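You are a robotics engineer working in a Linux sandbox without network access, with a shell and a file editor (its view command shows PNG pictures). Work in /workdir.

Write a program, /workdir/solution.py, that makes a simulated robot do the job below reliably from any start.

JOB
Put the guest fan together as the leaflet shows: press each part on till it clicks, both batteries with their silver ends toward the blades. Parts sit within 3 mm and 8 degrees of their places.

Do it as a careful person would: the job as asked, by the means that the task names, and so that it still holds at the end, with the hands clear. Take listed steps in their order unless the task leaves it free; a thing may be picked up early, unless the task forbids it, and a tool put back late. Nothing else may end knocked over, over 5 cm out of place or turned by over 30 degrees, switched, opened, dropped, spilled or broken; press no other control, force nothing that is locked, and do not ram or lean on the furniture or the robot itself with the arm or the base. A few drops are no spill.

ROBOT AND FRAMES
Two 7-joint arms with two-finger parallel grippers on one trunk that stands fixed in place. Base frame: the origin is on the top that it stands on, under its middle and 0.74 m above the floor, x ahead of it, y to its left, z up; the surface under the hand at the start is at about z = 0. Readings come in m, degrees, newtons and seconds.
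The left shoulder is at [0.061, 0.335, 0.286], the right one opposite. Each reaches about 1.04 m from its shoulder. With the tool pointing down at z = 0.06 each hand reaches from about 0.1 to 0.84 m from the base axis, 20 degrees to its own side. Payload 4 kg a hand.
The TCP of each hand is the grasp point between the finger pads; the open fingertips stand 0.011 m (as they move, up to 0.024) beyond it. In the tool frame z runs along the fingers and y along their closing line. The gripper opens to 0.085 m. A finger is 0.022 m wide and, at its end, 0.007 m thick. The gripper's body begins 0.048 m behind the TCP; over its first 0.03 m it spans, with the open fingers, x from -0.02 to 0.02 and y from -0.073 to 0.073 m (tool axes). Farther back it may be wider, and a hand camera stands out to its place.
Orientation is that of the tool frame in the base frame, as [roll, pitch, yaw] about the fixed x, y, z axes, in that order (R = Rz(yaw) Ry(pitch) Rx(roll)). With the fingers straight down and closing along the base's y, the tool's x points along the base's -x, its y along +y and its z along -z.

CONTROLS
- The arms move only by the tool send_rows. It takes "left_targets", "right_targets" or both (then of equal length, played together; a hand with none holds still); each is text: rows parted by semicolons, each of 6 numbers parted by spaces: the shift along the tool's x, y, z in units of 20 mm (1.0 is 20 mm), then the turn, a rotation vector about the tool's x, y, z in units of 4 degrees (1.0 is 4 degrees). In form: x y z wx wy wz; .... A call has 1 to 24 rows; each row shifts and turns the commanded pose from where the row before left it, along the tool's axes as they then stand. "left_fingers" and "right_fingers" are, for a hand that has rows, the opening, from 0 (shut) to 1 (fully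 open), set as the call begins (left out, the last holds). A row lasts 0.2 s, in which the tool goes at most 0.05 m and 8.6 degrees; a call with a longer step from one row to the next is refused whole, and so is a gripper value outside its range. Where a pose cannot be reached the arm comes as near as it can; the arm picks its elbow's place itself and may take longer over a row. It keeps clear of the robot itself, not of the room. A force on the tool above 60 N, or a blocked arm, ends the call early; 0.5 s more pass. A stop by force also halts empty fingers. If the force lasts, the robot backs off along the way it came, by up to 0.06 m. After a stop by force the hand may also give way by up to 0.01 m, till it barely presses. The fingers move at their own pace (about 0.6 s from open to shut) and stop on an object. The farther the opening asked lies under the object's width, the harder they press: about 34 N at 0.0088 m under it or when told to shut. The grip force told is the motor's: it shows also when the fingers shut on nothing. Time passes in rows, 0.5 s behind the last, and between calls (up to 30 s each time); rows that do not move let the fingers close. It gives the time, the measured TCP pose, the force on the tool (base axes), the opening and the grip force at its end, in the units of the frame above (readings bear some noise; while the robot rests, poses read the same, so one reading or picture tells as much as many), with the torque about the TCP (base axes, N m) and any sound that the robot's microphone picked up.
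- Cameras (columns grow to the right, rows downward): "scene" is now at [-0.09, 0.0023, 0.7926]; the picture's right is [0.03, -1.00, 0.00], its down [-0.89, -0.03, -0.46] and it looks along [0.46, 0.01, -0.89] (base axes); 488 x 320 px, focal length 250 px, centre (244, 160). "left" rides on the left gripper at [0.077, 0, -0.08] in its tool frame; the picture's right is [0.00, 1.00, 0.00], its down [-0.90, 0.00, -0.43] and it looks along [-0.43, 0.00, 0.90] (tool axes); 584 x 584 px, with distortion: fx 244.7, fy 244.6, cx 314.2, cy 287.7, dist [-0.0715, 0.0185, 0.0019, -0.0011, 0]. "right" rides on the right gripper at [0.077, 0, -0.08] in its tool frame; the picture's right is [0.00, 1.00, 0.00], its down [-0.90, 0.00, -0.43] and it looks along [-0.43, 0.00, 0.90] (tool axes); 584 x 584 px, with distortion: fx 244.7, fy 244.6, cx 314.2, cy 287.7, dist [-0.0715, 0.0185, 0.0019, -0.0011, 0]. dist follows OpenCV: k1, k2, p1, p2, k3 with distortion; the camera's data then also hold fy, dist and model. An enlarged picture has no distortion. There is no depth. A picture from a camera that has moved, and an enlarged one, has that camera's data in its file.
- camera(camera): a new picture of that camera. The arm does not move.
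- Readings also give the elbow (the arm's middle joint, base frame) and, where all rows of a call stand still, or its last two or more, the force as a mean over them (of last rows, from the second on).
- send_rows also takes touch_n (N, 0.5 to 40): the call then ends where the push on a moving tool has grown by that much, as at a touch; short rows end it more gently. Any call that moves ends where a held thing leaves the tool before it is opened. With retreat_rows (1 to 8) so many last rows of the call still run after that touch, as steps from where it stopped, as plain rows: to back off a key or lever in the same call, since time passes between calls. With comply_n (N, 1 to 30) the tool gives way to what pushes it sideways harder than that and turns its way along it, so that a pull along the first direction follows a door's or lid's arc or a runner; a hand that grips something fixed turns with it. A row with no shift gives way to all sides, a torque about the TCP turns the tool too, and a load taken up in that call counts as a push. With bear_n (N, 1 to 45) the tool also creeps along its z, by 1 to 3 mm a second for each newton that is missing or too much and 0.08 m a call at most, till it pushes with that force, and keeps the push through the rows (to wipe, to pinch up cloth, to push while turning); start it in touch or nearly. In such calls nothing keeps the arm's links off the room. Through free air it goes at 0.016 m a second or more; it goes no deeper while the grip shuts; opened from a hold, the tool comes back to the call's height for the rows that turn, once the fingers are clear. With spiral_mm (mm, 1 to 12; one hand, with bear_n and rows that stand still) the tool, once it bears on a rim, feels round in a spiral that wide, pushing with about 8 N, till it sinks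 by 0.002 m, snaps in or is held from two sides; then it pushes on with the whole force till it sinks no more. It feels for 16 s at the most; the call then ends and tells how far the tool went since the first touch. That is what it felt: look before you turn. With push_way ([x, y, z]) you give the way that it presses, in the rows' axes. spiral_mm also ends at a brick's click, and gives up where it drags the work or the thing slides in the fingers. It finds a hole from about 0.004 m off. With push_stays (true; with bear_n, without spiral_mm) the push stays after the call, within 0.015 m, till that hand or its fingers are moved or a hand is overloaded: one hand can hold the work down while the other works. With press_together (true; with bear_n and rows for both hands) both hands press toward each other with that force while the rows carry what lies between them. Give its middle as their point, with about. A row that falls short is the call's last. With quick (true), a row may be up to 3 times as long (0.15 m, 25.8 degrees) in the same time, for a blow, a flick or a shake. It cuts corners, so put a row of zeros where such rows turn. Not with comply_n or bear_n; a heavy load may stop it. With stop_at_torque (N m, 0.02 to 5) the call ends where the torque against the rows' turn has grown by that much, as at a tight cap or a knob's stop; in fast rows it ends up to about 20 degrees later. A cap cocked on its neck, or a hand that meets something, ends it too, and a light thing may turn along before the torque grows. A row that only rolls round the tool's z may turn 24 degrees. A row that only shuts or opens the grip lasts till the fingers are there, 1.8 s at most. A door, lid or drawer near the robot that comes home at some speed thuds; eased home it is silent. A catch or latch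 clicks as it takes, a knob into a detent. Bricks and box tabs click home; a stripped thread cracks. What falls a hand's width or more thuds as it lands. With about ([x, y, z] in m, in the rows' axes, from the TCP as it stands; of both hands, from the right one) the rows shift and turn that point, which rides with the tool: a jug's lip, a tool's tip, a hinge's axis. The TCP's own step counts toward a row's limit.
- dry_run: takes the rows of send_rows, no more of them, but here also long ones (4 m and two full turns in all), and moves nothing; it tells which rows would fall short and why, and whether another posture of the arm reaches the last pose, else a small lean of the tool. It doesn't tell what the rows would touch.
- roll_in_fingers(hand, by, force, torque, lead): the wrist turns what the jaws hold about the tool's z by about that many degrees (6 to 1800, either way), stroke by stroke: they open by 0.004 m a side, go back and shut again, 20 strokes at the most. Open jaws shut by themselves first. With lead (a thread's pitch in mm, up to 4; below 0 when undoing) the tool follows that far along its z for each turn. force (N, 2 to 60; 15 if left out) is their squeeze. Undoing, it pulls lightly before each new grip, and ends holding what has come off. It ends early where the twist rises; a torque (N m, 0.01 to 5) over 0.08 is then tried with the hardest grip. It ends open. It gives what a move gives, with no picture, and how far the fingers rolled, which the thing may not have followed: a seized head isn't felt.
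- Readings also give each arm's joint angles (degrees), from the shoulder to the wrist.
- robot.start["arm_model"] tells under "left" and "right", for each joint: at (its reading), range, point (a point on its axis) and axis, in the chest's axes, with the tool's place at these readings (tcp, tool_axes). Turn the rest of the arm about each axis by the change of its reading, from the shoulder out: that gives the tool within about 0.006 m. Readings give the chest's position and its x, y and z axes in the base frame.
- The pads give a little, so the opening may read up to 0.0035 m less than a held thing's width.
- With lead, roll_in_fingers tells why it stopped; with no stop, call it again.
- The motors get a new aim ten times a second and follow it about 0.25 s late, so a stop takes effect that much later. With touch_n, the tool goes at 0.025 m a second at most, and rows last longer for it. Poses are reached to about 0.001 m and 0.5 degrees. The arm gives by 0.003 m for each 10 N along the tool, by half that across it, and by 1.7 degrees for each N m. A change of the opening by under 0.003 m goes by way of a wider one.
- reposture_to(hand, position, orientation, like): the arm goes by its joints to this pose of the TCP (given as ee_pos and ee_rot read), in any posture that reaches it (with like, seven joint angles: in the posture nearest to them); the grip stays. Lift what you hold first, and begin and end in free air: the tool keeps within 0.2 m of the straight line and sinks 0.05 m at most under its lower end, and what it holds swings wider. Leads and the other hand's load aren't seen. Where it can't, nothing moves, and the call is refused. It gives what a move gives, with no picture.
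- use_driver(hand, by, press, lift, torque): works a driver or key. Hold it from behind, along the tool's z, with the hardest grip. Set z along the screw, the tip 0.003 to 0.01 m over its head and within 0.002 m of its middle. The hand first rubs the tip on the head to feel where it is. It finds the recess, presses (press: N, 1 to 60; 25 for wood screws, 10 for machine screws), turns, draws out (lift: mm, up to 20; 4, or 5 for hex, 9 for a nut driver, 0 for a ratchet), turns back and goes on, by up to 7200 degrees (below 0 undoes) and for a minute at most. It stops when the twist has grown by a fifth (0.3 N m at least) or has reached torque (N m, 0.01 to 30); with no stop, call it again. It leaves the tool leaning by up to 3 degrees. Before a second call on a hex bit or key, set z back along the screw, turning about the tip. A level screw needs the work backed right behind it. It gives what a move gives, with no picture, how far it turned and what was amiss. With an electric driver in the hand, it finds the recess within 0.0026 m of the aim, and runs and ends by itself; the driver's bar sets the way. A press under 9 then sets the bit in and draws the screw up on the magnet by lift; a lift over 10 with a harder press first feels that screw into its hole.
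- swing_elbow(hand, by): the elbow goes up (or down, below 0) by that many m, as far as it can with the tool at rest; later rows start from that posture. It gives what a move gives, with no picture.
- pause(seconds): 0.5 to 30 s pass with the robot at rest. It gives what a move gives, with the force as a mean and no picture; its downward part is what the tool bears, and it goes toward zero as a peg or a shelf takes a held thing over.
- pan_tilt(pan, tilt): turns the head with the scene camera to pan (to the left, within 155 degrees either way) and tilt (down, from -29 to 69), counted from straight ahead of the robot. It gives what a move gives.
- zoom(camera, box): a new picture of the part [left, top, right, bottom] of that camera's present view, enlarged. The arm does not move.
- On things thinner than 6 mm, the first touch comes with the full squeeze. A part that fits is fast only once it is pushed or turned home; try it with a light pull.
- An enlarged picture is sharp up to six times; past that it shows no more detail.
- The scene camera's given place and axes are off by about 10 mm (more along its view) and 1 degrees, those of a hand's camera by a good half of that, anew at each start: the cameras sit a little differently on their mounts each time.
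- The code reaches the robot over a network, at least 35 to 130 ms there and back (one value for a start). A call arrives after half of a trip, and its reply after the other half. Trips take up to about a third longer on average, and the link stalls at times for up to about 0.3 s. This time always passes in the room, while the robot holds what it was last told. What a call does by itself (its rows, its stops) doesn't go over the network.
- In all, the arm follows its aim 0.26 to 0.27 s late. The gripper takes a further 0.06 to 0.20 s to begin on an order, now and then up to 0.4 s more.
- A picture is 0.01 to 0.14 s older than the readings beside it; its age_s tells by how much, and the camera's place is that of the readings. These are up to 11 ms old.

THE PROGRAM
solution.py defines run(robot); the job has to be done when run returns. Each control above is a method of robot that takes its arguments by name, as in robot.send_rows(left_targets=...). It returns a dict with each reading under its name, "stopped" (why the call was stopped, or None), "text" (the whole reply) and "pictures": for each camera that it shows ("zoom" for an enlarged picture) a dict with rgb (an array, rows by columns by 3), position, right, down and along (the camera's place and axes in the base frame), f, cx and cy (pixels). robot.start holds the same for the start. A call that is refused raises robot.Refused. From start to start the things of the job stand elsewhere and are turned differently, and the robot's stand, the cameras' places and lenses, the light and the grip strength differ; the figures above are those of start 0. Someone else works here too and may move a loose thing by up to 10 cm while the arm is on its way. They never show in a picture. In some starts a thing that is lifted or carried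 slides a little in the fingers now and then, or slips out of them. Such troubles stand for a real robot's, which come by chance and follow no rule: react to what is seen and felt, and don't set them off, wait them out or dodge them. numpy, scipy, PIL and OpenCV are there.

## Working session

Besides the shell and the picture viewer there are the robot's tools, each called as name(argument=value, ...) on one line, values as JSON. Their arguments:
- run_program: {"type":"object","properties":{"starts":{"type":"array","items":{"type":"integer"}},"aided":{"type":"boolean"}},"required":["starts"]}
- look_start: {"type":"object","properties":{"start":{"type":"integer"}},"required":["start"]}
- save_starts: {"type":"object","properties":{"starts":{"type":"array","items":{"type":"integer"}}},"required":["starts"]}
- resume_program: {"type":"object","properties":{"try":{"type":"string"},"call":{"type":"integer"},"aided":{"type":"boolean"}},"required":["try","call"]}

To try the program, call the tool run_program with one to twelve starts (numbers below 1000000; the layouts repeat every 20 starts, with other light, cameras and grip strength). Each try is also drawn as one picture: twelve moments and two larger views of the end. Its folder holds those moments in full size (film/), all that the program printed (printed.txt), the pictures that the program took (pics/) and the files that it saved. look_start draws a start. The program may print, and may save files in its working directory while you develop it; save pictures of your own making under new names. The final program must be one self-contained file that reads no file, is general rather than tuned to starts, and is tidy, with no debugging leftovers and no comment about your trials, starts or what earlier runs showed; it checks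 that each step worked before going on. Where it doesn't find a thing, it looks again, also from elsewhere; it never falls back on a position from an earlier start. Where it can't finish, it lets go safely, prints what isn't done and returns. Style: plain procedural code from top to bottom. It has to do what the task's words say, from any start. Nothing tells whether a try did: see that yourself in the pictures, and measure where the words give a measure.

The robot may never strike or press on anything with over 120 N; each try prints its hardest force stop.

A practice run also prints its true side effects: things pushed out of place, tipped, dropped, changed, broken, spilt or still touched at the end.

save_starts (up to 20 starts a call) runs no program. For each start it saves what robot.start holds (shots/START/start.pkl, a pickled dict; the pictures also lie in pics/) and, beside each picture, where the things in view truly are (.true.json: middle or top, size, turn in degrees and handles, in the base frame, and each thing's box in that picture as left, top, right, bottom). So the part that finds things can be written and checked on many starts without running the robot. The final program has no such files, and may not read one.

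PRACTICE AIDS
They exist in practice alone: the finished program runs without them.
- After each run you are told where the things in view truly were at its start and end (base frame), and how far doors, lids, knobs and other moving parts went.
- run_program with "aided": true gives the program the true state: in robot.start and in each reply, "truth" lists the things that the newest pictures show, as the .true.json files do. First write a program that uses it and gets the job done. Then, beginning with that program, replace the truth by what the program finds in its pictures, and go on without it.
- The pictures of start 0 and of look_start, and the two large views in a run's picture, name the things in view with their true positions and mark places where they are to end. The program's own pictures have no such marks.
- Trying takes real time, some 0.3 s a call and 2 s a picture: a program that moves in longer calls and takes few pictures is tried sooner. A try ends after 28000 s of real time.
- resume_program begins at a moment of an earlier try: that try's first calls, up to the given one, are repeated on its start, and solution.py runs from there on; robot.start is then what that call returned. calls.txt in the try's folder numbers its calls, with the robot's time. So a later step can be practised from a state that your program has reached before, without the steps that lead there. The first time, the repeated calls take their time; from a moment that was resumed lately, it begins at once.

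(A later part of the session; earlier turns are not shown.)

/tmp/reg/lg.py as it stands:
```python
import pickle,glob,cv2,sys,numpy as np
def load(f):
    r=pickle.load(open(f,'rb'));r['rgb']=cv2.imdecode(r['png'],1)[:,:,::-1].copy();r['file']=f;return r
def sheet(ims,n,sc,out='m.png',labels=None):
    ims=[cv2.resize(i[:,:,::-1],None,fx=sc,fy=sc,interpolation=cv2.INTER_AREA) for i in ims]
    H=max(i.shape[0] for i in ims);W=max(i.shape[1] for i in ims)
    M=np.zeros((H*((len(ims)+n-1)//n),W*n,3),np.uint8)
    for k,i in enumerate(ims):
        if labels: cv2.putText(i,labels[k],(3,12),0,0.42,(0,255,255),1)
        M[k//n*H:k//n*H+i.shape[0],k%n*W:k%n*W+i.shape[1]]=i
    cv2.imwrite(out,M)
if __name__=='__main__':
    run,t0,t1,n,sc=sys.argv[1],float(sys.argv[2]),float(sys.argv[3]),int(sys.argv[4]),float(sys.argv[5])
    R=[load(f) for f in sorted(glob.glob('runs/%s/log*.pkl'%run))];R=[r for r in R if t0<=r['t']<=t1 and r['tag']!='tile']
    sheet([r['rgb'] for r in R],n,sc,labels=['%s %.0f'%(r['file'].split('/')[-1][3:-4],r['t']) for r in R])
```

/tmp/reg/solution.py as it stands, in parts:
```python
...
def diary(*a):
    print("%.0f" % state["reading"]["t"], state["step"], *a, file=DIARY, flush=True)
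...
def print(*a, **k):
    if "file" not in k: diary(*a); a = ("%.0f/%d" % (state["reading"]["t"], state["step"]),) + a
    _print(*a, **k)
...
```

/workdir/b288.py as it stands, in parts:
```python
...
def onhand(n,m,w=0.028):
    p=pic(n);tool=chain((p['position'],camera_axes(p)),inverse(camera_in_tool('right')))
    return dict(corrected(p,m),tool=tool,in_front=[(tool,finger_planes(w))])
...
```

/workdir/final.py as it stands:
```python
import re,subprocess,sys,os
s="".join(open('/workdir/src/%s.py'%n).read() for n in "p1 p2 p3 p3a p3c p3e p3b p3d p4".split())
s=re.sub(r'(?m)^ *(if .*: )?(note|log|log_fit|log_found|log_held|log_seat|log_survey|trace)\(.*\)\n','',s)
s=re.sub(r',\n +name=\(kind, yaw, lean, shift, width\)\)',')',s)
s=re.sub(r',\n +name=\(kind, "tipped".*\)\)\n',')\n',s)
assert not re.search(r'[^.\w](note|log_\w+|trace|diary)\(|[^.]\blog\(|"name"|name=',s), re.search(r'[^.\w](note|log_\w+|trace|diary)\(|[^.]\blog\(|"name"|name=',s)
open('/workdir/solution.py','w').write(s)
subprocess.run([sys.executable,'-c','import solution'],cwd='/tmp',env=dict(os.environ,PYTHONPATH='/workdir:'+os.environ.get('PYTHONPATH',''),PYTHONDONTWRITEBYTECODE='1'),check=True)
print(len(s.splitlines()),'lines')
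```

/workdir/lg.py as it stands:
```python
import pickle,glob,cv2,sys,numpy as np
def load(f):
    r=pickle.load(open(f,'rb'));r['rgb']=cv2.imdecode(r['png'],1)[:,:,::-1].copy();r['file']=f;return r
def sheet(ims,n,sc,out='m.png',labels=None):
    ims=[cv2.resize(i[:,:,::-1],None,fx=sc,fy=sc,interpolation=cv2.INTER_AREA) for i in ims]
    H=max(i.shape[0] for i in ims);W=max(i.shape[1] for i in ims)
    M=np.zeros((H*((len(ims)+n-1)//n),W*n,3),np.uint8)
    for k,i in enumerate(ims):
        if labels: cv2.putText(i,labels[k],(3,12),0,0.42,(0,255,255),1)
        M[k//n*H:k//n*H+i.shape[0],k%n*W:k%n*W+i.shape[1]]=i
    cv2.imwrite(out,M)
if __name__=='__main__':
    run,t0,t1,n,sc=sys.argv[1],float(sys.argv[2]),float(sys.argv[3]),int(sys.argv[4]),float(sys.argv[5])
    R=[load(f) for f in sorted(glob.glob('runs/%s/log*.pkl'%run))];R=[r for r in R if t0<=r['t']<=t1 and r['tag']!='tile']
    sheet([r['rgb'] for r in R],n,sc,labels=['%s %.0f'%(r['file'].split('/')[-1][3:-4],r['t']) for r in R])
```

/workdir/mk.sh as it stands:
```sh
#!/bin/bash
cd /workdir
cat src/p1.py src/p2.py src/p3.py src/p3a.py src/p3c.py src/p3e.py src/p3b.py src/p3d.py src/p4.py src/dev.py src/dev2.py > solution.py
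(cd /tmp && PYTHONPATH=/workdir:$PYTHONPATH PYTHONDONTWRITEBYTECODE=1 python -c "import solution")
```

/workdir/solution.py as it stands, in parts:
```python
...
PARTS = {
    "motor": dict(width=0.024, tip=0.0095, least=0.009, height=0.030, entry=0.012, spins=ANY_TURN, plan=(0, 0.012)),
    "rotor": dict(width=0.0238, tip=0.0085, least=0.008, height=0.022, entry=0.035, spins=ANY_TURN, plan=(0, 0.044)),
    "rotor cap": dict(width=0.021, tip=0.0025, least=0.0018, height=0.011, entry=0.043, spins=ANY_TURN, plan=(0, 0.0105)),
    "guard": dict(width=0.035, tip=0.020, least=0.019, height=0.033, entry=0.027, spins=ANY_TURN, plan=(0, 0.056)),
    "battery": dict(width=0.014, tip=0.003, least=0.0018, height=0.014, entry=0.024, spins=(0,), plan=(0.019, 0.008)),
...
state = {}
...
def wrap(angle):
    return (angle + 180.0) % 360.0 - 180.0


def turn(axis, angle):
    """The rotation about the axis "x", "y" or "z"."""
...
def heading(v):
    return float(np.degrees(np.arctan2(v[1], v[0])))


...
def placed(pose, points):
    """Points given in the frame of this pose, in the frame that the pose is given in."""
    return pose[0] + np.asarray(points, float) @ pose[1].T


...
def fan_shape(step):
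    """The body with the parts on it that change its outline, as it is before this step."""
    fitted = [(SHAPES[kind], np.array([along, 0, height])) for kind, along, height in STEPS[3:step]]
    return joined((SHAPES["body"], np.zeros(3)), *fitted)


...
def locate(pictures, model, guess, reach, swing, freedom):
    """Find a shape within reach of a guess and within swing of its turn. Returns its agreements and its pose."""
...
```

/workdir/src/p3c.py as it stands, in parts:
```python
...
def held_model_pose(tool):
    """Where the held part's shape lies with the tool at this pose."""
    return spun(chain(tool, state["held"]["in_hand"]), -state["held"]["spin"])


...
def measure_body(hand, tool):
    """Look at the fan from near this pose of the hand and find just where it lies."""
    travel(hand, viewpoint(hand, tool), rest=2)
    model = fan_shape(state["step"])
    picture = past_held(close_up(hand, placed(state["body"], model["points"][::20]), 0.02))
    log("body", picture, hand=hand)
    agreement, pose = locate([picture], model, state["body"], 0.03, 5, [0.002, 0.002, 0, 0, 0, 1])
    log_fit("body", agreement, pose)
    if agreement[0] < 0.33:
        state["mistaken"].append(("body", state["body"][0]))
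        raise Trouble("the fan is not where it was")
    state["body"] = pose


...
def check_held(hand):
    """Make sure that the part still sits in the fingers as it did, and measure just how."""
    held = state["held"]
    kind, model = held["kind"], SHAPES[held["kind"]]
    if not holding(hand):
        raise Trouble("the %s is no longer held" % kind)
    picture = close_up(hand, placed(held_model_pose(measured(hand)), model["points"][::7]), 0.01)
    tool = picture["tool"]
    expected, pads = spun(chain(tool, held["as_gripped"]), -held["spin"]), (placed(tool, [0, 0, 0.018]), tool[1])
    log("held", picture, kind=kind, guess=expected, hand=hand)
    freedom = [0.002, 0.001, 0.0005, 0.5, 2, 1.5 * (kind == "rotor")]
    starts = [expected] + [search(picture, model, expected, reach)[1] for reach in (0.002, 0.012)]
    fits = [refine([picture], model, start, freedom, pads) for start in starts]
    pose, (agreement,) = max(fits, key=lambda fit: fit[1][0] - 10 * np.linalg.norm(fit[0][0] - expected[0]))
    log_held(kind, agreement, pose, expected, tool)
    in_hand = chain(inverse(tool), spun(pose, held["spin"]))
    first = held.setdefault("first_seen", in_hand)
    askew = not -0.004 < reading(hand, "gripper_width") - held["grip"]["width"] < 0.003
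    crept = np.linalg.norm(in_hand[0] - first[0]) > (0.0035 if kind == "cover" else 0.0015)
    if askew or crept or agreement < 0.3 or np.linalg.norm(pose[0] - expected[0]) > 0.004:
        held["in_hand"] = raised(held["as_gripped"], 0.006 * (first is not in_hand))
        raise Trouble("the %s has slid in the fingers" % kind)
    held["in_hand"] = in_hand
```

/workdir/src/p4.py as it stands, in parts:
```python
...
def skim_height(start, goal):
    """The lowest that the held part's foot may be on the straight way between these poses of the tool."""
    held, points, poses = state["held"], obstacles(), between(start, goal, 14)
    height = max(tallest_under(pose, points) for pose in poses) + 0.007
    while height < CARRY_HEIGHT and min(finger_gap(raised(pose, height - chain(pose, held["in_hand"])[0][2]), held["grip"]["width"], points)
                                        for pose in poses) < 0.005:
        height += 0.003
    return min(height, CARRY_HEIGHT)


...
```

```bash
cd /workdir && cp -r src src_v9 && python - <<'E'
def rep(f,a,b):
    s=open(f).read();assert s.count(a)==1,(f,a);open(f,'w').write(s.replace(a,b))
rep('src/p3c.py','''for reach in (0.002, 0.012)]
    fits''','''for reach in (0.002, 0.012)]
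    if kind == "cover":
        # A cover that has slid down looks much like a tilted one, so each depth is tried.
        starts += [held_model_pose(tool)] + [(placed(expected, [along, 0, -depth]), expected[1])
                                             for along in (-0.0015, 0, 0.0015) for depth in np.arange(-0.001, 0.008, 0.0015)]
    fits''')
rep('src/p3c.py','''    agreement, pose = locate([picture], model, state["body"], 0.03, 5, [0.002, 0.002, 0, 0, 0, 1])
''','''    for swing in (5, 20):
        agreement, pose = locate([picture], model, state["body"], 0.03, swing, [0.002, 0.002, 0, 0, 0, 1])
        if agreement[0] > 0.45 and abs(wrap(heading(pose[1][:, 0]) - heading(state["body"][1][:, 0]))) < 3:
            break
''')
rep('src/p4.py','''for pose in poses) + 0.007
    while''','''for pose in poses) + 0.009 + 0.08 * PARTS[held["kind"]]["plan"][0]
    while''')
rep('final.py','''assert not''','''s=re.sub(r'    picture = (.*)\\n    return picture\\n',r'    return \\1\\n',s)
assert not''')
E
python final.py && cp solution.py final_v5.py && diff final_v4.py final_v5.py; python - <<'E'
from b288 import *
import time
p=onhand(607,R);b=(np.array([0.3411,0.0545,0]),turn('z',-84.6))
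for sw in (5,20):
    t=time.time();a,q=locate([p],fan_shape(6),b,0.03,sw,[0.002,0.002,0,0,0,1]);print(sw,a,q[0],heading(q[1][:,0]),time.time()-t)
E
grep -h "fit body" runs/06*/diary.txt | awk '{print $5}' | tr -d '[]' | sort -n | awk '{a[NR]=$1} END{print NR,a[1],a[int(NR*.02)],a[int(NR*.1)],a[int(NR/2)]}'; ./mk.sh
```

```text
2059 lines
1002,1003c1002
<     picture = close_up(hand, placed(pose, SHAPES[kind]["points"][::7]), margin)
<     return picture
---
>     return close_up(hand, placed(pose, SHAPES[kind]["points"][::7]), margin)
1085c1084,1087
<     agreement, pose = locate([picture], model, state["body"], 0.03, 5, [0.002, 0.002, 0, 0, 0, 1])
---
>     for swing in (5, 20):
>         agreement, pose = locate([picture], model, state["body"], 0.03, swing, [0.002, 0.002, 0, 0, 0, 1])
>         if agreement[0] > 0.45 and abs(wrap(heading(pose[1][:, 0]) - heading(state["body"][1][:, 0]))) < 3:
>             break
1120a1123,1126
>     if kind == "cover":
>         # A cover that has slid down looks much like a tilted one, so each depth is tried.
>         starts += [held_model_pose(tool)] + [(placed(expected, [along, 0, -depth]), expected[1])
>                                              for along in (-0.0015, 0, 0.0015) for depth in np.arange(-0.001, 0.008, 0.0015)]
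1370,1371c1376
<     picture = from_above(tiles, (xs[0] - 0.02, xs[-1] + 0.02), (ys[0] - 0.02, ys[-1] + 0.02))
<     return picture
---
>     return from_above(tiles, (xs[0] - 0.02, xs[-1] + 0.02), (ys[0] - 0.02, ys[-1] + 0.02))
1529c1534
<     height = max(tallest_under(pose, points) for pose in poses) + 0.007
---
>     height = max(tallest_under(pose, points) for pose in poses) + 0.009 + 0.08 * PARTS[held["kind"]]["plan"][0]
8 [ 6.2  0.3 -7.4] [-0.07  0.64 -0.08] [0.3395 0.0525] -83.70088938199156 [1.4 1.9 2.  2.3]
8 [ 4.7 -3.6  1.5] [-0.07  0.09 -0.12] [0.3396 0.0527] -83.7724461398695 [1.1 1.1 2.3 2.4]
5 [0.5288817556646099] [3.40413060e-01 5.41698212e-02 1.38777878e-17] -79.37061092052669 1.671534538269043
20 [0.5288817556646099] [3.40413060e-01 5.41698212e-02 1.38777878e-17] -79.37061092052669 4.209244012832642
214 0.46 0.65 0.69 0.76
```

run_program(starts=[288,202,208,239,248,201,161,122,160,155], aided=true)

```text
start 288: the program ran to its end; ended at 652 s after 471 calls; force stops 0; side effects: none; picture: runs/073_start288/film.png
truly, at the start (base frame, m): fan body middle [0.347, -0.019, 0.013], turned -84.0 degrees; fan motor middle [0.45, -0.015, 0.015], turned -168.0 degrees; five-blade rotor middle [0.244, 0.331, 0.016], turned -23.0 degrees; rotor cap middle [0.165, -0.136, 0.006], turned -135.0 degrees; fan guard middle [0.378, 0.287, 0.021], turned -179.0 degrees; blue battery middle [0.329, -0.252, 0.012], turned 179.0 degrees; blue battery middle [0.24, -0.12, 0.007], turned -122.0 degrees; battery cover middle [0.456, -0.339, 0.014], turned 105.0 degrees; switch cap middle [0.407, -0.345, 0.011], turned 125.0 degrees; fan head tray middle [0.33, 0.289, 0.006], turned -95.0 degrees; fan handle tray middle [0.34, -0.331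, 0.006], turned -77.0 degrees; guest fan leaflet middle [0.644, 0.022, 0.133], turned -85.0 degrees
truly, at the end (base frame, m): fan body middle [0.348, -0.022, 0.013], turned -84.0 degrees; fan motor middle [0.34, 0.05, 0.019], turned -54.0 degrees; five-blade rotor middle [0.343, 0.051, 0.032], turned 26.0 degrees; fan guard middle [0.34, 0.05, 0.037], turned 145.0 degrees; battery cover middle [0.355, -0.084, 0.021], turned -84.0 degrees; switch cap middle [0.347, -0.014, 0.018], turned -62.0 degrees
333/4 Trying again: the battery has slid in the fingers
652/8 The fan is put together.

start 202: the program ran to its end; ended at 633 s after 455 calls; force stops 0; side effects: none; picture: runs/073_start202/film.png
truly, at the start (base frame, m): fan body middle [0.246, -0.062, 0.013], turned -18.0 degrees; fan motor middle [0.196, 0.06, 0.015], turned 146.0 degrees; five-blade rotor middle [0.218, 0.322, 0.016], turned -105.0 degrees; rotor cap middle [0.455, 0.269, 0.006], turned 112.0 degrees; fan guard middle [0.342, 0.296, 0.021], turned -90.0 degrees; blue battery middle [0.217, -0.292, 0.012], turned -152.0 degrees; blue battery middle [0.213, -0.336, 0.012], turned 7.0 degrees; battery cover middle [0.368, -0.227, 0.014], turned 39.0 degrees; switch cap middle [0.307, -0.301, 0.011], turned 65.0 degrees; fan handle tray middle [0.312, -0.286, 0.006], turned -89.0 degrees; guest fan leaflet middle [0.602, -0.03, 0.133], turned -93.0 degrees; fan head tray middle [0.277, 0.286, 0.006], turned -90.0 degrees
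truly, at the end (base frame, m): fan body middle [0.244, -0.061, 0.013], turned -18.0 degrees; fan motor middle [0.175, -0.039, 0.019], turned 143.0 degrees; five-blade rotor middle [0.172, -0.038, 0.032], turned 153.0 degrees; rotor cap middle [0.175, -0.039, 0.044], turned -161.0 degrees; fan guard middle [0.175, -0.039, 0.037], turned 111.0 degrees; battery cover middle [0.303, -0.08, 0.021], turned 162.0 degrees; switch cap middle [0.236, -0.058, 0.018], turned 172.0 degrees
264/3 Trying again: the guard has slid in the fingers
633/8 The fan is put together.

start 208: the program ran to its end; ended at 559 s after 380 calls; force stops 0; side effects: none; picture: runs/073_start208/film.png
truly, at the start (base frame, m): fan body middle [0.347, -0.019, 0.013], turned -84.0 degrees; fan motor middle [0.45, -0.015, 0.015], turned -168.0 degrees; five-blade rotor middle [0.244, 0.331, 0.016], turned -23.0 degrees; rotor cap middle [0.165, -0.136, 0.006], turned -135.0 degrees; fan guard middle [0.378, 0.287, 0.021], turned -179.0 degrees; blue battery middle [0.329, -0.252, 0.012], turned 179.0 degrees; blue battery middle [0.24, -0.12, 0.007], turned -122.0 degrees; battery cover middle [0.456, -0.339, 0.014], turned 105.0 degrees; switch cap middle [0.407, -0.345, 0.011], turned 125.0 degrees; guest fan leaflet middle [0.644, 0.022, 0.133], turned -85.0 degrees; fan head tray middle [0.33, 0.289, 0.006], turned -95.0 degrees; fan handle tray middle [0.34, -0.331, 0.006], turned -77.0 degrees
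truly, at the end (base frame, m): fan body middle [0.348, -0.022, 0.013], turned -85.0 degrees; fan motor middle [0.341, 0.05, 0.019], turned -42.0 degrees; five-blade rotor middle [0.344, 0.051, 0.032], turned 10.0 degrees; rotor cap middle [0.341, 0.05, 0.044], turned -115.0 degrees; fan guard middle [0.341, 0.05, 0.037], turned 141.0 degrees; blue battery middle [0.356, -0.112, 0.019], turned -85.0 degrees; blue battery middle [0.351, -0.056, 0.02], turned -85.0 degrees; battery cover middle [0.354, -0.084, 0.021], turned -85.0 degrees; switch cap middle [0.347, -0.014, 0.018], turned -65.0 degrees
559/8 The fan is put together.

start 239: the program ran to its end; ended at 726 s after 497 calls; force stops 0; side effects: none; picture: runs/073_start239/film.png
truly, at the start (base frame, m): fan body middle [0.358, -0.04, 0.013], turned -90.0 degrees; fan motor middle [0.355, 0.147, 0.02], turned -14.0 degrees; five-blade rotor middle [0.263, 0.276, 0.016], turned 162.0 degrees; rotor cap middle [0.231, -0.043, 0.006], turned 11.0 degrees; fan guard middle [0.412, 0.251, 0.021], turned -91.0 degrees; blue battery middle [0.456, -0.017, 0.007], turned 177.0 degrees; blue battery middle [0.255, -0.117, 0.007], turned -138.0 degrees; battery cover middle [0.464, -0.36, 0.014], turned 64.0 degrees; switch cap middle [0.39, -0.317, 0.011], turned 88.0 degrees; fan head tray middle [0.347, 0.242, 0.006], turned -91.0 degrees; fan handle tray middle [0.377, -0.322, 0.006], turned -93.0 degrees; guest fan leaflet middle [0.637, 0.092, 0.133], turned -90.0 degrees
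truly, at the end (base frame, m): fan body middle [0.356, -0.038, 0.013], turned -89.0 degrees; fan motor middle [0.355, 0.035, 0.019], turned -46.0 degrees; five-blade rotor middle [0.352, 0.035, 0.032], turned 176.0 degrees; rotor cap middle [0.355, 0.035, 0.044], turned 42.0 degrees; fan guard middle [0.355, 0.035, 0.037], turned -121.0 degrees; blue battery middle [0.357, -0.128, 0.019], turned -90.0 degrees; blue battery middle [0.356, -0.071, 0.02], turned -89.0 degrees; battery cover middle [0.356, -0.1, 0.021], turned 90.0 degrees; switch cap middle [0.356, -0.029, 0.018], turned -119.0 degrees
106/0 Trying again: the motor is no longer where it was
225/1 Trying again: the rotor has slid in the fingers
726/8 The fan is put together.

start 248: the program ran to its end; ended at 657 s after 460 calls; force stops 0; side effects: none; picture: runs/073_start248/film.png
truly, at the start (base frame, m): fan body middle [0.347, -0.019, 0.013], turned -84.0 degrees; fan motor middle [0.45, -0.014, 0.015], turned -168.0 degrees; five-blade rotor middle [0.244, 0.331, 0.016], turned -23.0 degrees; fan guard middle [0.377, 0.287, 0.021], turned -179.0 degrees; blue battery middle [0.329, -0.252, 0.012], turned 179.0 degrees; blue battery middle [0.24, -0.12, 0.007], turned -122.0 degrees; battery cover middle [0.456, -0.339, 0.014], turned 105.0 degrees; switch cap middle [0.407, -0.345, 0.011], turned 125.0 degrees; guest fan leaflet middle [0.644, 0.022, 0.133], turned -85.0 degrees; fan head tray middle [0.33, 0.289, 0.006], turned -95.0 degrees; fan handle tray middle [0.34, -0.33, 0.006], turned -77.0 degrees
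truly, at the end (base frame, m): fan body middle [0.348, -0.02, 0.013], turned -84.0 degrees; fan motor middle [0.34, 0.052, 0.019], turned 81.0 degrees; five-blade rotor middle [0.343, 0.052, 0.032], turned 11.0 degrees; fan guard middle [0.34, 0.052, 0.037], turned 141.0 degrees; battery cover middle [0.355, -0.082, 0.021], turned -84.0 degrees
105/0 Trying again: the motor is no longer where it was
657/8 The fan is put together.

start 201: the program ran to its end; ended at 660 s after 451 calls; force stops 0; side effects: none; picture: runs/073_start201/film.png
truly, at the start (base frame, m): fan body middle [0.326, 0.059, 0.013], turned -2.0 degrees; fan motor middle [0.209, -0.11, 0.015], turned -151.0 degrees; five-blade rotor middle [0.284, 0.239, 0.016], turned 116.0 degrees; rotor cap middle [0.254, -0.045, 0.006], turned 21.0 degrees; fan guard middle [0.396, 0.313, 0.021], turned -75.0 degrees; blue battery middle [0.314, -0.156, 0.007], turned -122.0 degrees; blue battery middle [0.341, -0.332, 0.012], turned -8.0 degrees; battery cover middle [0.427, -0.345, 0.014], turned 109.0 degrees; switch cap middle [0.198, -0.211, 0.006], turned 142.0 degrees; fan head tray middle [0.336, 0.286, 0.006], turned -75.0 degrees; guest fan leaflet middle [0.645, -0.131, 0.133], turned -87.0 degrees; fan handle tray middle [0.371, -0.325, 0.006], turned -90.0 degrees
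truly, at the end (base frame, m): fan body middle [0.317, 0.062, 0.013], turned -2.0 degrees; fan motor middle [0.245, 0.065, 0.019], turned 177.0 degrees; five-blade rotor middle [0.243, 0.068, 0.032], turned 116.0 degrees; rotor cap middle [0.245, 0.065, 0.044], turned 18.0 degrees; fan guard middle [0.245, 0.065, 0.037], turned -136.0 degrees; blue battery middle [0.351, 0.061, 0.02], turned -3.0 degrees; battery cover middle [0.379, 0.06, 0.021], turned 178.0 degrees; switch cap middle [0.309, 0.063, 0.018], turned -135.0 degrees
660/8 The fan is put together.

start 161: the program ran to its end; ended at 784 s after 521 calls; force stops 0; side effects: none; picture: runs/073_start161/film.png
truly, at the start (base frame, m): fan body middle [0.326, 0.059, 0.013], turned -2.0 degrees; fan motor middle [0.209, -0.11, 0.015], turned -151.0 degrees; five-blade rotor middle [0.284, 0.239, 0.016], turned 116.0 degrees; rotor cap middle [0.254, -0.045, 0.006], turned 21.0 degrees; fan guard middle [0.396, 0.313, 0.021], turned -75.0 degrees; blue battery middle [0.314, -0.156, 0.007], turned -122.0 degrees; blue battery middle [0.341, -0.332, 0.012], turned -8.0 degrees; battery cover middle [0.427, -0.345, 0.014], turned 109.0 degrees; switch cap middle [0.198, -0.211, 0.006], turned 142.0 degrees; guest fan leaflet middle [0.645, -0.131, 0.133], turned -87.0 degrees; fan head tray middle [0.336, 0.286, 0.006], turned -75.0 degrees; fan handle tray middle [0.371, -0.325, 0.006], turned -90.0 degrees
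truly, at the end (base frame, m): fan body middle [0.322, 0.06, 0.013], turned -1.0 degrees; fan motor middle [0.25, 0.062, 0.019], turned 63.0 degrees; five-blade rotor middle [0.249, 0.065, 0.032], turned 101.0 degrees; rotor cap middle [0.25, 0.062, 0.044], turned 19.0 degrees; fan guard middle [0.25, 0.062, 0.037], turned -135.0 degrees; blue battery middle [0.356, 0.059, 0.02], turned -1.0 degrees; battery cover middle [0.384, 0.058, 0.021], turned 178.0 degrees; switch cap middle [0.314, 0.06, 0.018], turned -81.0 degrees
99/0 Trying again: the motor is no longer where it was
477/6 Trying again: stopped in row 16 (right hand): the held thing left the tool; the commanded pose is now the measured one
627/7 Trying again: stopped in row 9 (left hand): the held thing left the tool; the commanded pose is now the measured one
784/8 The fan is put together.

start 122: the program ran to its end; ended at 628 s after 419 calls; force stops 0; side effects: none; picture: runs/073_start122/film.png
truly, at the start (base frame, m): fan body middle [0.246, -0.062, 0.013], turned -18.0 degrees; fan motor middle [0.196, 0.06, 0.015], turned 146.0 degrees; five-blade rotor middle [0.218, 0.322, 0.016], turned -105.0 degrees; rotor cap middle [0.455, 0.269, 0.006], turned 112.0 degrees; fan guard middle [0.342, 0.296, 0.021], turned -90.0 degrees; blue battery middle [0.217, -0.292, 0.012], turned -152.0 degrees; blue battery middle [0.213, -0.336, 0.012], turned 7.0 degrees; battery cover middle [0.368, -0.227, 0.014], turned 39.0 degrees; switch cap middle [0.307, -0.301, 0.011], turned 65.0 degrees; fan handle tray middle [0.312, -0.286, 0.006], turned -89.0 degrees; guest fan leaflet middle [0.602, -0.03, 0.133], turned -93.0 degrees; fan head tray middle [0.277, 0.286,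 0.006], turned -90.0 degrees
truly, at the end (base frame, m): fan body middle [0.247, -0.062, 0.013], turned -17.0 degrees; fan motor middle [0.178, -0.04, 0.019], turned 76.0 degrees; five-blade rotor middle [0.179, -0.043, 0.032], turned -73.0 degrees; rotor cap middle [0.178, -0.04, 0.044], turned 50.0 degrees; fan guard middle [0.178, -0.04, 0.037], turned -152.0 degrees; battery cover middle [0.306, -0.08, 0.021], turned 162.0 degrees; switch cap middle [0.239, -0.059, 0.018], turned 172.0 degrees
100/0 Trying again: the motor is no longer where it was
628/8 The fan is put together.

start 160: the program ran to its end; ended at 647 s after 463 calls; force stops 0; side effects: none; picture: runs/073_start160/film.png
truly, at the start (base frame, m): fan body middle [0.274, 0.043, 0.013], turned -12.0 degrees; fan motor middle [0.2, 0.162, 0.015], turned -36.0 degrees; five-blade rotor middle [0.301, 0.343, 0.016], turned -105.0 degrees; rotor cap middle [0.451, 0.095, 0.006], turned 92.0 degrees; fan guard middle [0.436, 0.305, 0.021], turned -90.0 degrees; blue battery middle [0.361, -0.285, 0.012], turned -111.0 degrees; blue battery middle [0.466, -0.041, 0.007], turned -99.0 degrees; battery cover middle [0.31, -0.097, 0.009], turned -30.0 degrees; switch cap middle [0.46, -0.112, 0.006], turned 24.0 degrees; guest fan leaflet middle [0.626, -0.011, 0.133], turned -91.0 degrees; fan head tray middle [0.371, 0.295, 0.006], turned -90.0 degrees; fan handle tray middle [0.335, -0.306, 0.006], turned -92.0 degrees
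truly, at the end (base frame, m): fan body middle [0.278, 0.04, 0.013], turned -13.0 degrees; fan motor middle [0.207, 0.056, 0.019], turned -124.0 degrees; five-blade rotor middle [0.207, 0.053, 0.032], turned -81.0 degrees; rotor cap middle [0.207, 0.056, 0.044], turned 65.0 degrees; fan guard middle [0.207, 0.056, 0.037], turned -163.0 degrees; blue battery middle [0.31, 0.033, 0.02], turned -12.0 degrees; battery cover middle [0.338, 0.027, 0.021], turned -12.0 degrees; switch cap middle [0.269, 0.042, 0.018], turned 120.0 degrees
103/0 Trying again: the motor has slid in the fingers
647/8 The fan is put together.

start 155: the program ran to its end; ended at 761 s after 517 calls; force stops 0; side effects: none; picture: runs/073_start155/film.png
truly, at the start (base frame, m): fan body middle [0.251, 0.058, 0.013], turned -80.0 degrees; fan motor middle [0.282, 0.266, 0.02], turned 172.0 degrees; five-blade rotor middle [0.249, 0.373, 0.016], turned -89.0 degrees; rotor cap middle [0.276, 0.309, 0.011], turned 86.0 degrees; fan guard middle [0.392, 0.293, 0.021], turned 26.0 degrees; blue battery middle [0.25, -0.238, 0.012], turned -8.0 degrees; blue battery middle [0.137, -0.191, 0.007], turned 77.0 degrees; battery cover middle [0.395, -0.237, 0.014], turned 136.0 degrees; switch cap middle [0.167, -0.32, 0.006], turned -83.0 degrees; fan head tray middle [0.318, 0.337, 0.006], turned -89.0 degrees; guest fan leaflet middle [0.615, 0.046, 0.133], turned -91.0 degrees; fan handle tray middle [0.321, -0.225, 0.006], turned -90.0 degrees
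truly, at the end (base frame, m): fan body middle [0.196, 0.029, 0.013], turned -91.0 degrees; fan motor middle [0.197, 0.102, 0.019], turned -105.0 degrees; five-blade rotor middle [0.198, 0.099, 0.032], turned -68.0 degrees; rotor cap middle [0.197, 0.102, 0.044], turned 160.0 degrees; fan guard middle [0.197, 0.102, 0.037], turned -5.0 degrees; battery cover middle [0.195, -0.033, 0.021], turned 89.0 degrees
60/0 Trying again: the left hand does not see the marks on the fan
761/8 The fan is put together.
```

```bash
cd /workdir && cp final_v5.py solution.py; head -40 runs/073_start155/diary.txt | grep -E "survey|Trying|fit body|found body" | cut -c1-120; python - <<'E'
import glob,pickle
for f in sorted(glob.glob('runs/073_start155/log*.pkl'))[:40]:
    r=pickle.load(open(f,'rb'))
    b=[(t['centre'],t['yaw']) for t in r['truth'] or [] if t['name']=='fan body']
    if b: print(f[-16:],r['t'],b, r['tool'][0].round(3) if 'tool' in r else '')
E
grep -h -E "held cover|6 pressed" runs/073*/diary.txt | cut -c1-110; python - <<'E'
from b288 import *
import time
p=onhand(607,R);q=(np.array([0.3411,0.0545,0]),turn('z',-84.6))
for sw in (5,5,5):
    t=time.time();a,q=locate([p],fan_shape(6),q,0.03,sw,[0.002,0.002,0,0,0,1]);print(sw,a,q[0],heading(q[1][:,0]),time.time()-t)
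E
```

```text
30 0 found body [(0.76, [256, 139]), (0.36, [261, 99]), (0.35, [405, 303]), (0.25, [244, 399])]
60 0 Trying again: the left hand does not see the marks on the fan
71 0 found body [(np.float64(0.78), [216, 113]), (np.float64(0.43), [216, 112]), (np.float64(0.36), [236, -51]), (np.flo
150 0 survey [198. 104.   0.] [('tray', [321, -223, 0]), ('tray', [319, 342, 0]), ('guard', [393, 296, 5]), ('cover', [3
186 0 fit body [0.84] [198.6 103.9   0. ] yaw-90.9 tilt0.0 T[ 0.4  0.7 -0. ] yaw-0 tilt0
231 1 fit body [0.89] [197.5 101.6   0. ] yaw-90.6 tilt0.0 T[ 0.   1.8 -0. ] yaw-0 tilt0
5/log000_top.pkl 30.2 [([0.251, 0.058, 0.013], -80.0)] 
5/log001_cal.pkl 43.6 [([0.251, 0.058, 0.013], -80.0)] [0.276 0.024 0.152]
5/log002_cal.pkl 45.4 [([0.251, 0.058, 0.013], -80.0)] [0.284 0.084 0.104]
5/log003_cal.pkl 47.6 [([0.251, 0.058, 0.013], -80.0)] [0.184 0.021 0.104]
5/log004_cal.pkl 50.5 [([0.198, 0.031, 0.013], -91.0)] [0.221 0.014 0.099]
5/log005_cal.pkl 52.3 [([0.198, 0.031, 0.013], -91.0)] [0.26  0.052 0.15 ]
5/log006_cal.pkl 54.1 [([0.198, 0.031, 0.013], -91.0)] [0.19  0.043 0.128]
5/log007_cal.pkl 58.7 [([0.198, 0.031, 0.013], -91.0)] [0.22  0.029 0.15 ]
5/log008_cal.pkl 60.5 [([0.198, 0.031, 0.013], -91.0)] [0.279 0.056 0.093]
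5/log009_top.pkl 71.3 [([0.198, 0.031, 0.013], -91.0)] 
5/log010_cal.pkl 85.1 [([0.198, 0.031, 0.013], -91.0)] [ 0.214 -0.005  0.153]
5/log011_cal.pkl 87.0 [([0.198, 0.031, 0.013], -91.0)] [0.234 0.05  0.104]
5/log012_cal.pkl 89.0 [([0.198, 0.031, 0.013], -91.0)] [0.122 0.005 0.104]
5/log013_cal.pkl 93.2 [([0.198, 0.031, 0.013], -91.0)] [ 0.16  -0.017  0.1  ]
5/log014_cal.pkl 95.0 [([0.198, 0.031, 0.013], -91.0)] [0.204 0.024 0.153]
5/log015_cal.pkl 99.5 [([0.198, 0.031, 0.013], -91.0)] [0.213 0.055 0.129]
5/log016_cal.pkl 101.4 [([0.198, 0.031, 0.013], -91.0)] [0.163 0.007 0.151]
5/log017_cal.pkl 107.2 [([0.198, 0.031, 0.013], -91.0)] [0.227 0.024 0.093]
5/log018_cal.pkl 128.5 [([0.198, 0.031, 0.013], -91.0)] [ 0.196 -0.013  0.151]
5/log019_cal.pkl 130.3 [([0.198, 0.031, 0.013], -91.0)] [ 0.133 -0.026  0.102]
5/log020_cal.pkl 132.6 [([0.198, 0.031, 0.013], -91.0)] [ 0.244 -0.074  0.103]
5/log021_cal.pkl 140.2 [([0.198, 0.031, 0.013], -91.0)] [ 0.237 -0.05   0.095]
5/log022_cal.pkl 142.0 [([0.198, 0.031, 0.013], -91.0)] [ 0.174 -0.031  0.151]
5/log023_cal.pkl 143.8 [([0.198, 0.031, 0.013], -91.0)] [ 0.221 -0.08   0.128]
5/log024_cal.pkl 148.3 [([0.198, 0.031, 0.013], -91.0)] [ 0.214 -0.048  0.151]
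5/log025_cal.pkl 150.2 [([0.198, 0.031, 0.013], -91.0)] [ 0.172 -0.014  0.099]
/log026_fall.pkl 154.0 [([0.198, 0.031, 0.013], -91.0)] [0.289 0.27  0.125]
/log027_fall.pkl 156.8 [([0.198, 0.031, 0.013], -91.0)] [0.283 0.275 0.126]
/log028_fall.pkl 159.7 [([0.198, 0.031, 0.013], -91.0)] [0.276 0.274 0.126]
/log029_part.pkl 169.6 [([0.198, 0.031, 0.013], -91.0)] [0.28  0.267 0.124]
/log030_part.pkl 171.5 [([0.198, 0.031, 0.013], -91.0)] [0.279 0.266 0.068]
/log031_held.pkl 179.1 [([0.198, 0.031, 0.013], -91.0)] [0.281 0.265 0.038]
/log032_body.pkl 185.8 [([0.198, 0.031, 0.013], -91.0)] [0.305 0.037 0.095]
/log033_held.pkl 185.8 [([0.198, 0.031, 0.013], -91.0)] [0.305 0.037 0.095]
/log034_seat.pkl 192.5 [([0.198, 0.031, 0.013], -91.0)] [0.198 0.101 0.05 ]
/log035_held.pkl 192.5 [([0.198, 0.031, 0.013], -91.0)] [0.198 0.101 0.05 ]
/log036_part.pkl 217.6 [([0.198, 0.029, 0.013], -91.0)] [0.244 0.373 0.123]
/log037_part.pkl 219.8 [([0.198, 0.029, 0.013], -91.0)] [0.245 0.371 0.06 ]
/log038_held.pkl 225.0 [([0.198, 0.029, 0.013], -91.0)] [0.246 0.37  0.04 ]
/log039_body.pkl 231.0 [([0.198, 0.029, 0.013], -91.0)] [0.323 0.095 0.098]
493 6 held cover 0.73 [-0.2  0.5 -0.  -0.6] T[1.1 1.3 1. ] yaw0 tilt0 w28.8
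502 6 held cover 0.75 [-0.   0.5  0.5  0.1] T[-0.2  0.1  2.1] yaw0 tilt1 w28.8
509 6 held cover 0.75 [-0.1  0.4  0.5  0. ] T[0.1 0.8 1.3] yaw-0 tilt0 w28.8
520 6 pressed True left 0.2:-0,-1,-1* 0.2:-0,-1,-1*
588 6 held cover 0.76 [ 0.5  0.3 -0.3  0.1] T[ 2.1 -0.2  0.4] yaw0 tilt0 w29.0
595 6 held cover 0.75 [ 0.3  0.2  2.8 -0. ] T[ 1.3 -0.5  3.9] yaw-0 tilt0 w29.0
603 6 held cover 0.78 [ 0.4  0.3  2.7 -0.2] T[ 0.6 -0.7  3.8] yaw-0 tilt0 w29.0
611 6 pressed True left 0.5:0,-0,0* 0.5:0,-0,0*
481 6 held cover 0.72 [-1.9 -0.5 -0.6 -0.7] T[-1.8 -0.4  0.2] yaw-179 tilt0 w29.0
487 6 held cover 0.70 [-1.7 -0.4 -0.9 -1.4] T[-1.6 -0.6  0.7] yaw-180 tilt1 w29.0
494 6 held cover 0.76 [-1.7 -0.4 -0.9 -1.3] T[-2.6 -0.4  1.9] yaw-180 tilt1 w28.6
510 6 pressed True left 2.3:-0,-0,1 2.0:1,0,3 2.0:-0,0,2 1.8:0,0,5 1.8:1,-0,4 1.0:-0,1,5* 1.0:1,0,3*
469 6 held cover 0.71 [-1.5  0.3 -0.3 -0.2] T[-0.6  0.3  0.2] yaw0 tilt0 w28.6
544 6 held cover 0.74 [ 0.1  0.4 -0.6 -0.3] T[ 1.6 -0.1  0.1] yaw0 tilt0 w28.8
550 6 held cover 0.68 [ 0.1  0.4 -0.9 -0.7] T[1.8 0.2 0.6] yaw-0 tilt0 w28.8
557 6 held cover 0.76 [-0.   0.4 -0.3 -0.1] T[ 1.2 -0.   1.5] yaw0 tilt1 w28.8
587 6 pressed True right 8.7:-1,1,1 8.7:-0,0,2 8.4:0,0,3 8.4:-1,-1,4 5.2:1,-1,0 4.4:1,0,-1 4.2:0,0,-0 3.3:-0,0
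440 6 held cover 0.68 [ 0.3  0.3 -0.   0.5] T[ 1.1 -0.4  0.6] yaw0 tilt0 w28.6
448 6 held cover 0.74 [ 0.2  0.3  0.  -0.1] T[1.8 0.8 1.4] yaw0 tilt0 w28.6
455 6 held cover 0.73 [ 0.2  0.3 -0.  -0.1] T[1.7 0.2 1.3] yaw0 tilt0 w28.6
476 6 pressed False right 8.0:0,1,-0 8.1:1,0,-0 8.0:-0,-0,2 8.0:-1,1,5 8.0:-0,0,5 8.0:-0,-1,8 8.0:-0,-1,10 8.0
477 6 held cover 0.73 [ 0.2  0.3  0.  -0.1] T[1.3 0.6 0.9] yaw0 tilt0 w28.6
504 6 pressed False right 8.1:-1,0,0 8.1:-1,-1,2 8.1:-0,0,4 8.1:0,1,6 8.1:0,0,5 8.1:-0,0,7 8.1:-0,-1,9 8.0:-1,
505 6 held cover 0.73 [ 0.2  0.3  0.1 -0.1] T[0.9 0.2 0.9] yaw0 tilt0 w28.6
518 6 pressed True right 1.1:0,2,2 0.1:-0,-0,3* 0.1:-0,-0,3*
493 6 held cover 0.74 [-0.3 -0.2 -0.1 -0.1] T[-0.4 -0.2  0.5] yaw-0 tilt0 w29.5
502 6 held cover 0.80 [-0.1 -0.2  0.1  0.3] T[ 1.1 -0.2  0.9] yaw-0 tilt0 w28.8
510 6 held cover 0.79 [-0.1 -0.2  0.  -0.2] T[ 1.1 -0.6  0.7] yaw-0 tilt1 w28.8
518 6 pressed True left 0.3:0,-0,0* 0.3:0,-0,0*
396 6 held cover 0.75 [-1.  -0.3 -0.7 -0.5] T[-1.2 -0.3  0. ] yaw0 tilt2 w29.2
407 6 held cover 0.76 [-0.9 -0.3 -0.8 -0.2] T[-0.1 -1.2  0.6] yaw-0 tilt1 w29.2
413 6 held cover 0.77 [-1.  -0.3 -0.8 -0.4] T[-0.3 -1.1  1.1] yaw-0 tilt1 w29.2
429 6 pressed False right 8.8:-1,-1,1 8.8:0,0,2 8.6:-0,0,2 8.5:-0,-1,5 8.5:-1,1,7 8.5:1,0,9 8.6:-0,1,3
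431 6 held cover 0.77 [-1.  -0.3 -0.8 -0.4] T[-0.4 -0.8  0.3] yaw-0 tilt1 w29.2
452 6 pressed False right 8.7:-1,1,1 8.5:-0,-0,3 8.5:-1,-0,3 8.4:-0,-0,4 8.4:0,0,7 8.4:-0,0,6 8.4:-0,0,10 8.5:
454 6 held cover 0.78 [-1.  -0.3 -0.8 -0.4] T[-0.2 -1.4  0.2] yaw-0 tilt1 w28.9
461 6 pressed True right 1.2:-0,0,-0* 1.2:-0,0,-0*
588 6 held cover 0.79 [ 0.2 -0.6 -0.9  0.1] T[ 1.9  0.  -0. ] yaw-0 tilt0 w29.0
595 6 held cover 0.76 [ 0.5 -0.6 -0.3  0.3] T[ 1.4  0.4 -0.6] yaw0 tilt0 w29.0
602 6 held cover 0.78 [ 0.4 -0.5 -0.3  0. ] T[ 1.5  0.5 -0.1] yaw0 tilt0 w29.0
619 6 pressed True right 1.5:-1,-1,2 0.4:-0,-0,3* 0.4:-0,-1,3*
522 6 held cover 0.72 [-0.4  0.1 -0.3 -0.2] T[-0.1  1.1  0.5] yaw-0 tilt0 w28.6
533 6 held cover 0.73 [-0.8  0.2  0.6  0.5] T[-0.  -0.4  1.3] yaw0 tilt0 w28.6
541 6 held cover 0.72 [ 0.2  0.2 -0.1 -0.1] T[ 0.3 -0.1  1.5] yaw-0 tilt0 w28.6
552 6 pressed True right 0.9:0,0,-2* 0.9:0,0,-2*
520 6 held cover 0.72 [-1.2 -0.  -0.2  0.4] T[-1.2  0.6  0.2] yaw-0 tilt0 w29.1
531 6 held cover 0.73 [-1.3  0.  -0.5 -0. ] T[-0.8 -1.1  0.4] yaw-0 tilt0 w29.1
537 6 held cover 0.73 [-0.7  0.1 -0.3  0.1] T[ 0.2 -1.1  0.1] yaw0 tilt0 w29.1
544 6 pressed True right 0.6:-0,-0,-2* 0.6:-0,-0,-2*
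8 [ 6.2  0.3 -7.4] [-0.07  0.64 -0.08] [0.3395 0.0525] -83.70088938199156 [1.4 1.9 2.  2.3]
8 [ 4.7 -3.6  1.5] [-0.07  0.09 -0.12] [0.3396 0.0527] -83.7724461398695 [1.1 1.1 2.3 2.4]
5 [0.5288817556646099] [3.40413060e-01 5.41698212e-02 1.38777878e-17] -79.37061092052669 2.047621965408325
5 [0.7131505601857451] [3.40412742e-01 5.41515893e-02 1.38777878e-17] -77.53432776627308 1.8993101119995117
5 [0.7135360806582293] [3.40415616e-01 5.41542276e-02 1.38777878e-17] -77.53643952094274 1.8933415412902832
```

```bash
cd /workdir && grep -h "fit body" runs/0[3-7]*/diary.txt | awk '{a=$5; gsub(/[][]/,"",a); if (a<0.56) print}' | sort -k5 | cut -c1-120 | head -30; grep -h "fit body" runs/0[3-7]*/diary.txt | wc -l; python - <<'E'
def rep(f,a,b):
    s=open(f).read();assert s.count(a)==1,(f,a);open(f,'w').write(s.replace(a,b))
rep('src/p3c.py','''    for swing in (5, 20):
        agreement, pose = locate([picture], model, state["body"], 0.03, swing, [0.002, 0.002, 0, 0, 0, 1])
        if agreement[0] > 0.45 and abs(wrap(heading(pose[1][:, 0]) - heading(state["body"][1][:, 0]))) < 3:
            break
''','''    freedom, handle_end = [0.002, 0.002, 0, 0, 0, 1], [0.2, 0, 0]
    agreement, pose = locate([picture], model, state["body"], 0.03, 5, freedom)
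    moved = np.linalg.norm(placed(pose, handle_end) - placed(state["body"], handle_end)) > 0.008
    if moved:
        agreement, pose = locate([picture], model, pose, 0.015, 5, freedom)
''')
rep('src/p3c.py','''    if agreement[0] < 0.33:
        state["mistaken"].append(("body"''','''    if agreement[0] < (0.45 if moved else 0.33):
        state["mistaken"].append(("body"''')
E
grep -n '"mistaken"' src/p*.py; grep -n "def find_fan" -A9 src/p3a.py;  grep -n "def doubts" -A4 src/p3*.py
```

```text
284 0 fit body [0.29] [379.5  90.5   0. ] yaw-170.7 tilt0.0 T[ 96.  -28.9  -0. ] yaw-3 tilt0
915 6 fit body [0.44] [234.8 131.3   0. ] yaw-76.7 tilt0.0 T[ 1.2  0.1 -0. ] yaw-2 tilt0
231 2 fit body [0.46] [340.6  51.1   0. ] yaw-49.0 tilt0.0 T[-1.   0.5 -0. ] yaw-3 tilt0
1291
src/p3a.py:175:    return sum(kind == other and np.linalg.norm((pose[0] - place)[:2]) < 0.02 for other, place in state["mistaken"])
src/p3b.py:51:        state["mistaken"].append(("body", state["body"][0]))
src/p3c.py:37:        state["mistaken"].append((kind, guess[0]))
src/p3c.py:100:        state["mistaken"].append(("body", state["body"][0]))
src/p4.py:534:        state["mistaken"].append((kind, thing["pose"][0]))
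116:def find_fan(picture, masks):
117-    """The likely poses of the fan's body with what is on it by now, each with its agreement."""
118-    spine = np.array([[x, y, 0.015] for x in np.arange(0.06, 0.195, 0.005) for y in (-0.011, 0, 0.011)])
119-    mask = (masks["beige"] | masks["blue"] | masks["teal"]) & masks["free"]
120-    guesses = [(place, best_heading(picture, mask, place, spine, range(0, 360, 3))) for place in peaks(picture, share(mask, 54), 0.25, 70, 5, 0.02)]
121-    if state["body"] is not None:
122-        guesses.append((state["body"][0], heading(state["body"][1][:, 0])))
123-    return [fitted(picture, fan_shape(state["step"]), place, yaw, 0.03, range(-12, 13, 2)) for place, yaw in guesses]
124-
125-
src/p3a.py:173:def doubts(kind, pose):
src/p3a.py-174-    """How often a closer look has found no such part at this place."""
src/p3a.py-175-    return sum(kind == other and np.linalg.norm((pose[0] - place)[:2]) < 0.02 for other, place in state["mistaken"])
src/p3a.py-176-
src/p3a.py-177-
```

```bash
cd /workdir && python final.py && cp solution.py final_v5.py && grep -n "def measure_body" -A16 solution.py && python - <<'E'
import glob,numpy as np
from lg import load
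from final_v5 import *
n=0
for d in sorted(glob.glob('runs/0[3-7]*')):
    try: D=open(d+'/diary.txt').read()
    except: continue
    if not any(('fit body [0.%d]'%k) in D for k in (29,44,46)): continue
    for f in sorted(glob.glob(d+'/log*_body.pkl')):
        r=load(f);model=fan_shape(r['step']);freedom,e=[0.002,0.002,0,0,0,1],[0.2,0,0]
        a,p=locate([r],model,r['body'],0.03,5,freedom);n+=1
        if np.linalg.norm(placed(p,e)-placed(r['body'],e))>0.008:
            a2,p2=locate([r],model,p,0.015,5,freedom)
            print(f,np.round(a,2),round(heading(p[1][:,0]),1),np.round(a2,2),round(heading(p2[1][:,0]),1),[t['yaw'] for t in r['truth'] if t['name']=='fan body'])
print(n)
E
awk 'length>150' solution.py | wc -l; grep -n -E "open\(|truth|pickle|imwrite" solution.py; python -m pyflakes solution.py 2>&1 | head -3
```

```text
2060 lines
1079:def measure_body(hand, tool):
1080-    """Look at the fan from near this pose of the hand and find just where it lies."""
1081-    travel(hand, viewpoint(hand, tool), rest=2)
1082-    model = fan_shape(state["step"])
1083-    picture = past_held(close_up(hand, placed(state["body"], model["points"][::20]), 0.02))
1084-    freedom, handle_end = [0.002, 0.002, 0, 0, 0, 1], [0.2, 0, 0]
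1085-    agreement, pose = locate([picture], model, state["body"], 0.03, 5, freedom)
1086-    moved = np.linalg.norm(placed(pose, handle_end) - placed(state["body"], handle_end)) > 0.008
1087-    if moved:
1088-        agreement, pose = locate([picture], model, pose, 0.015, 5, freedom)
1089-    if agreement[0] < (0.45 if moved else 0.33):
1090-        state["mistaken"].append(("body", state["body"][0]))
1091-        raise Trouble("the fan is not where it was")
1092-    state["body"] = pose
1093-
1094-
1095-def measure_seat(hand):
runs/041_start170/log021_body.pkl [0.85] -165.3 [0.85] -165.3 [-165.0]
runs/041_start170/log038_body.pkl [0.29] -170.7 [0.3] -173.7 [-174.0]
runs/041_start170/log040_body.pkl [0.87] -173.7 [0.87] -173.7 [-174.0]
runs/041_start170/log054_body.pkl [0.86] -174.1 [0.86] -174.1 [-174.0]
runs/041_start170/log073_body.pkl [0.87] -171.1 [0.48] -165.2 [-174.0]
runs/041_start170/log080_body.pkl [0.84] -174.2 [0.84] -174.2 [-174.0]
runs/041_start170/log096_body.pkl [0.78] -174.3 [0.78] -174.3 [-174.0]
runs/056_start215/log021_body.pkl [0.8] -80.4 [0.8] -80.4 [-80.0]
runs/056_start215/log038_body.pkl [0.79] -80.4 [0.79] -80.4 [-80.0]
runs/056_start215/log069_body.pkl [0.57] -79.2 [0.57] -79.2 [-79.0]
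runs/056_start215/log091_body.pkl [0.76] -79.3 [0.76] -79.3 [-79.0]
runs/056_start215/log121_body.pkl [0.44] -76.7 [0.47] -78.1 [-79.0]
runs/056_start215/log152_body.pkl [0.81] -79.0 [0.81] -79.0 [-79.0]
runs/062_start234/log034_body.pkl [0.46] -49.0 [0.68] -51.6 [-52.0]
runs/062_start234/log041_body.pkl [0.67] -51.8 [0.67] -51.8 [-52.0]
45
0
python3.13: No module named pyflakes
```

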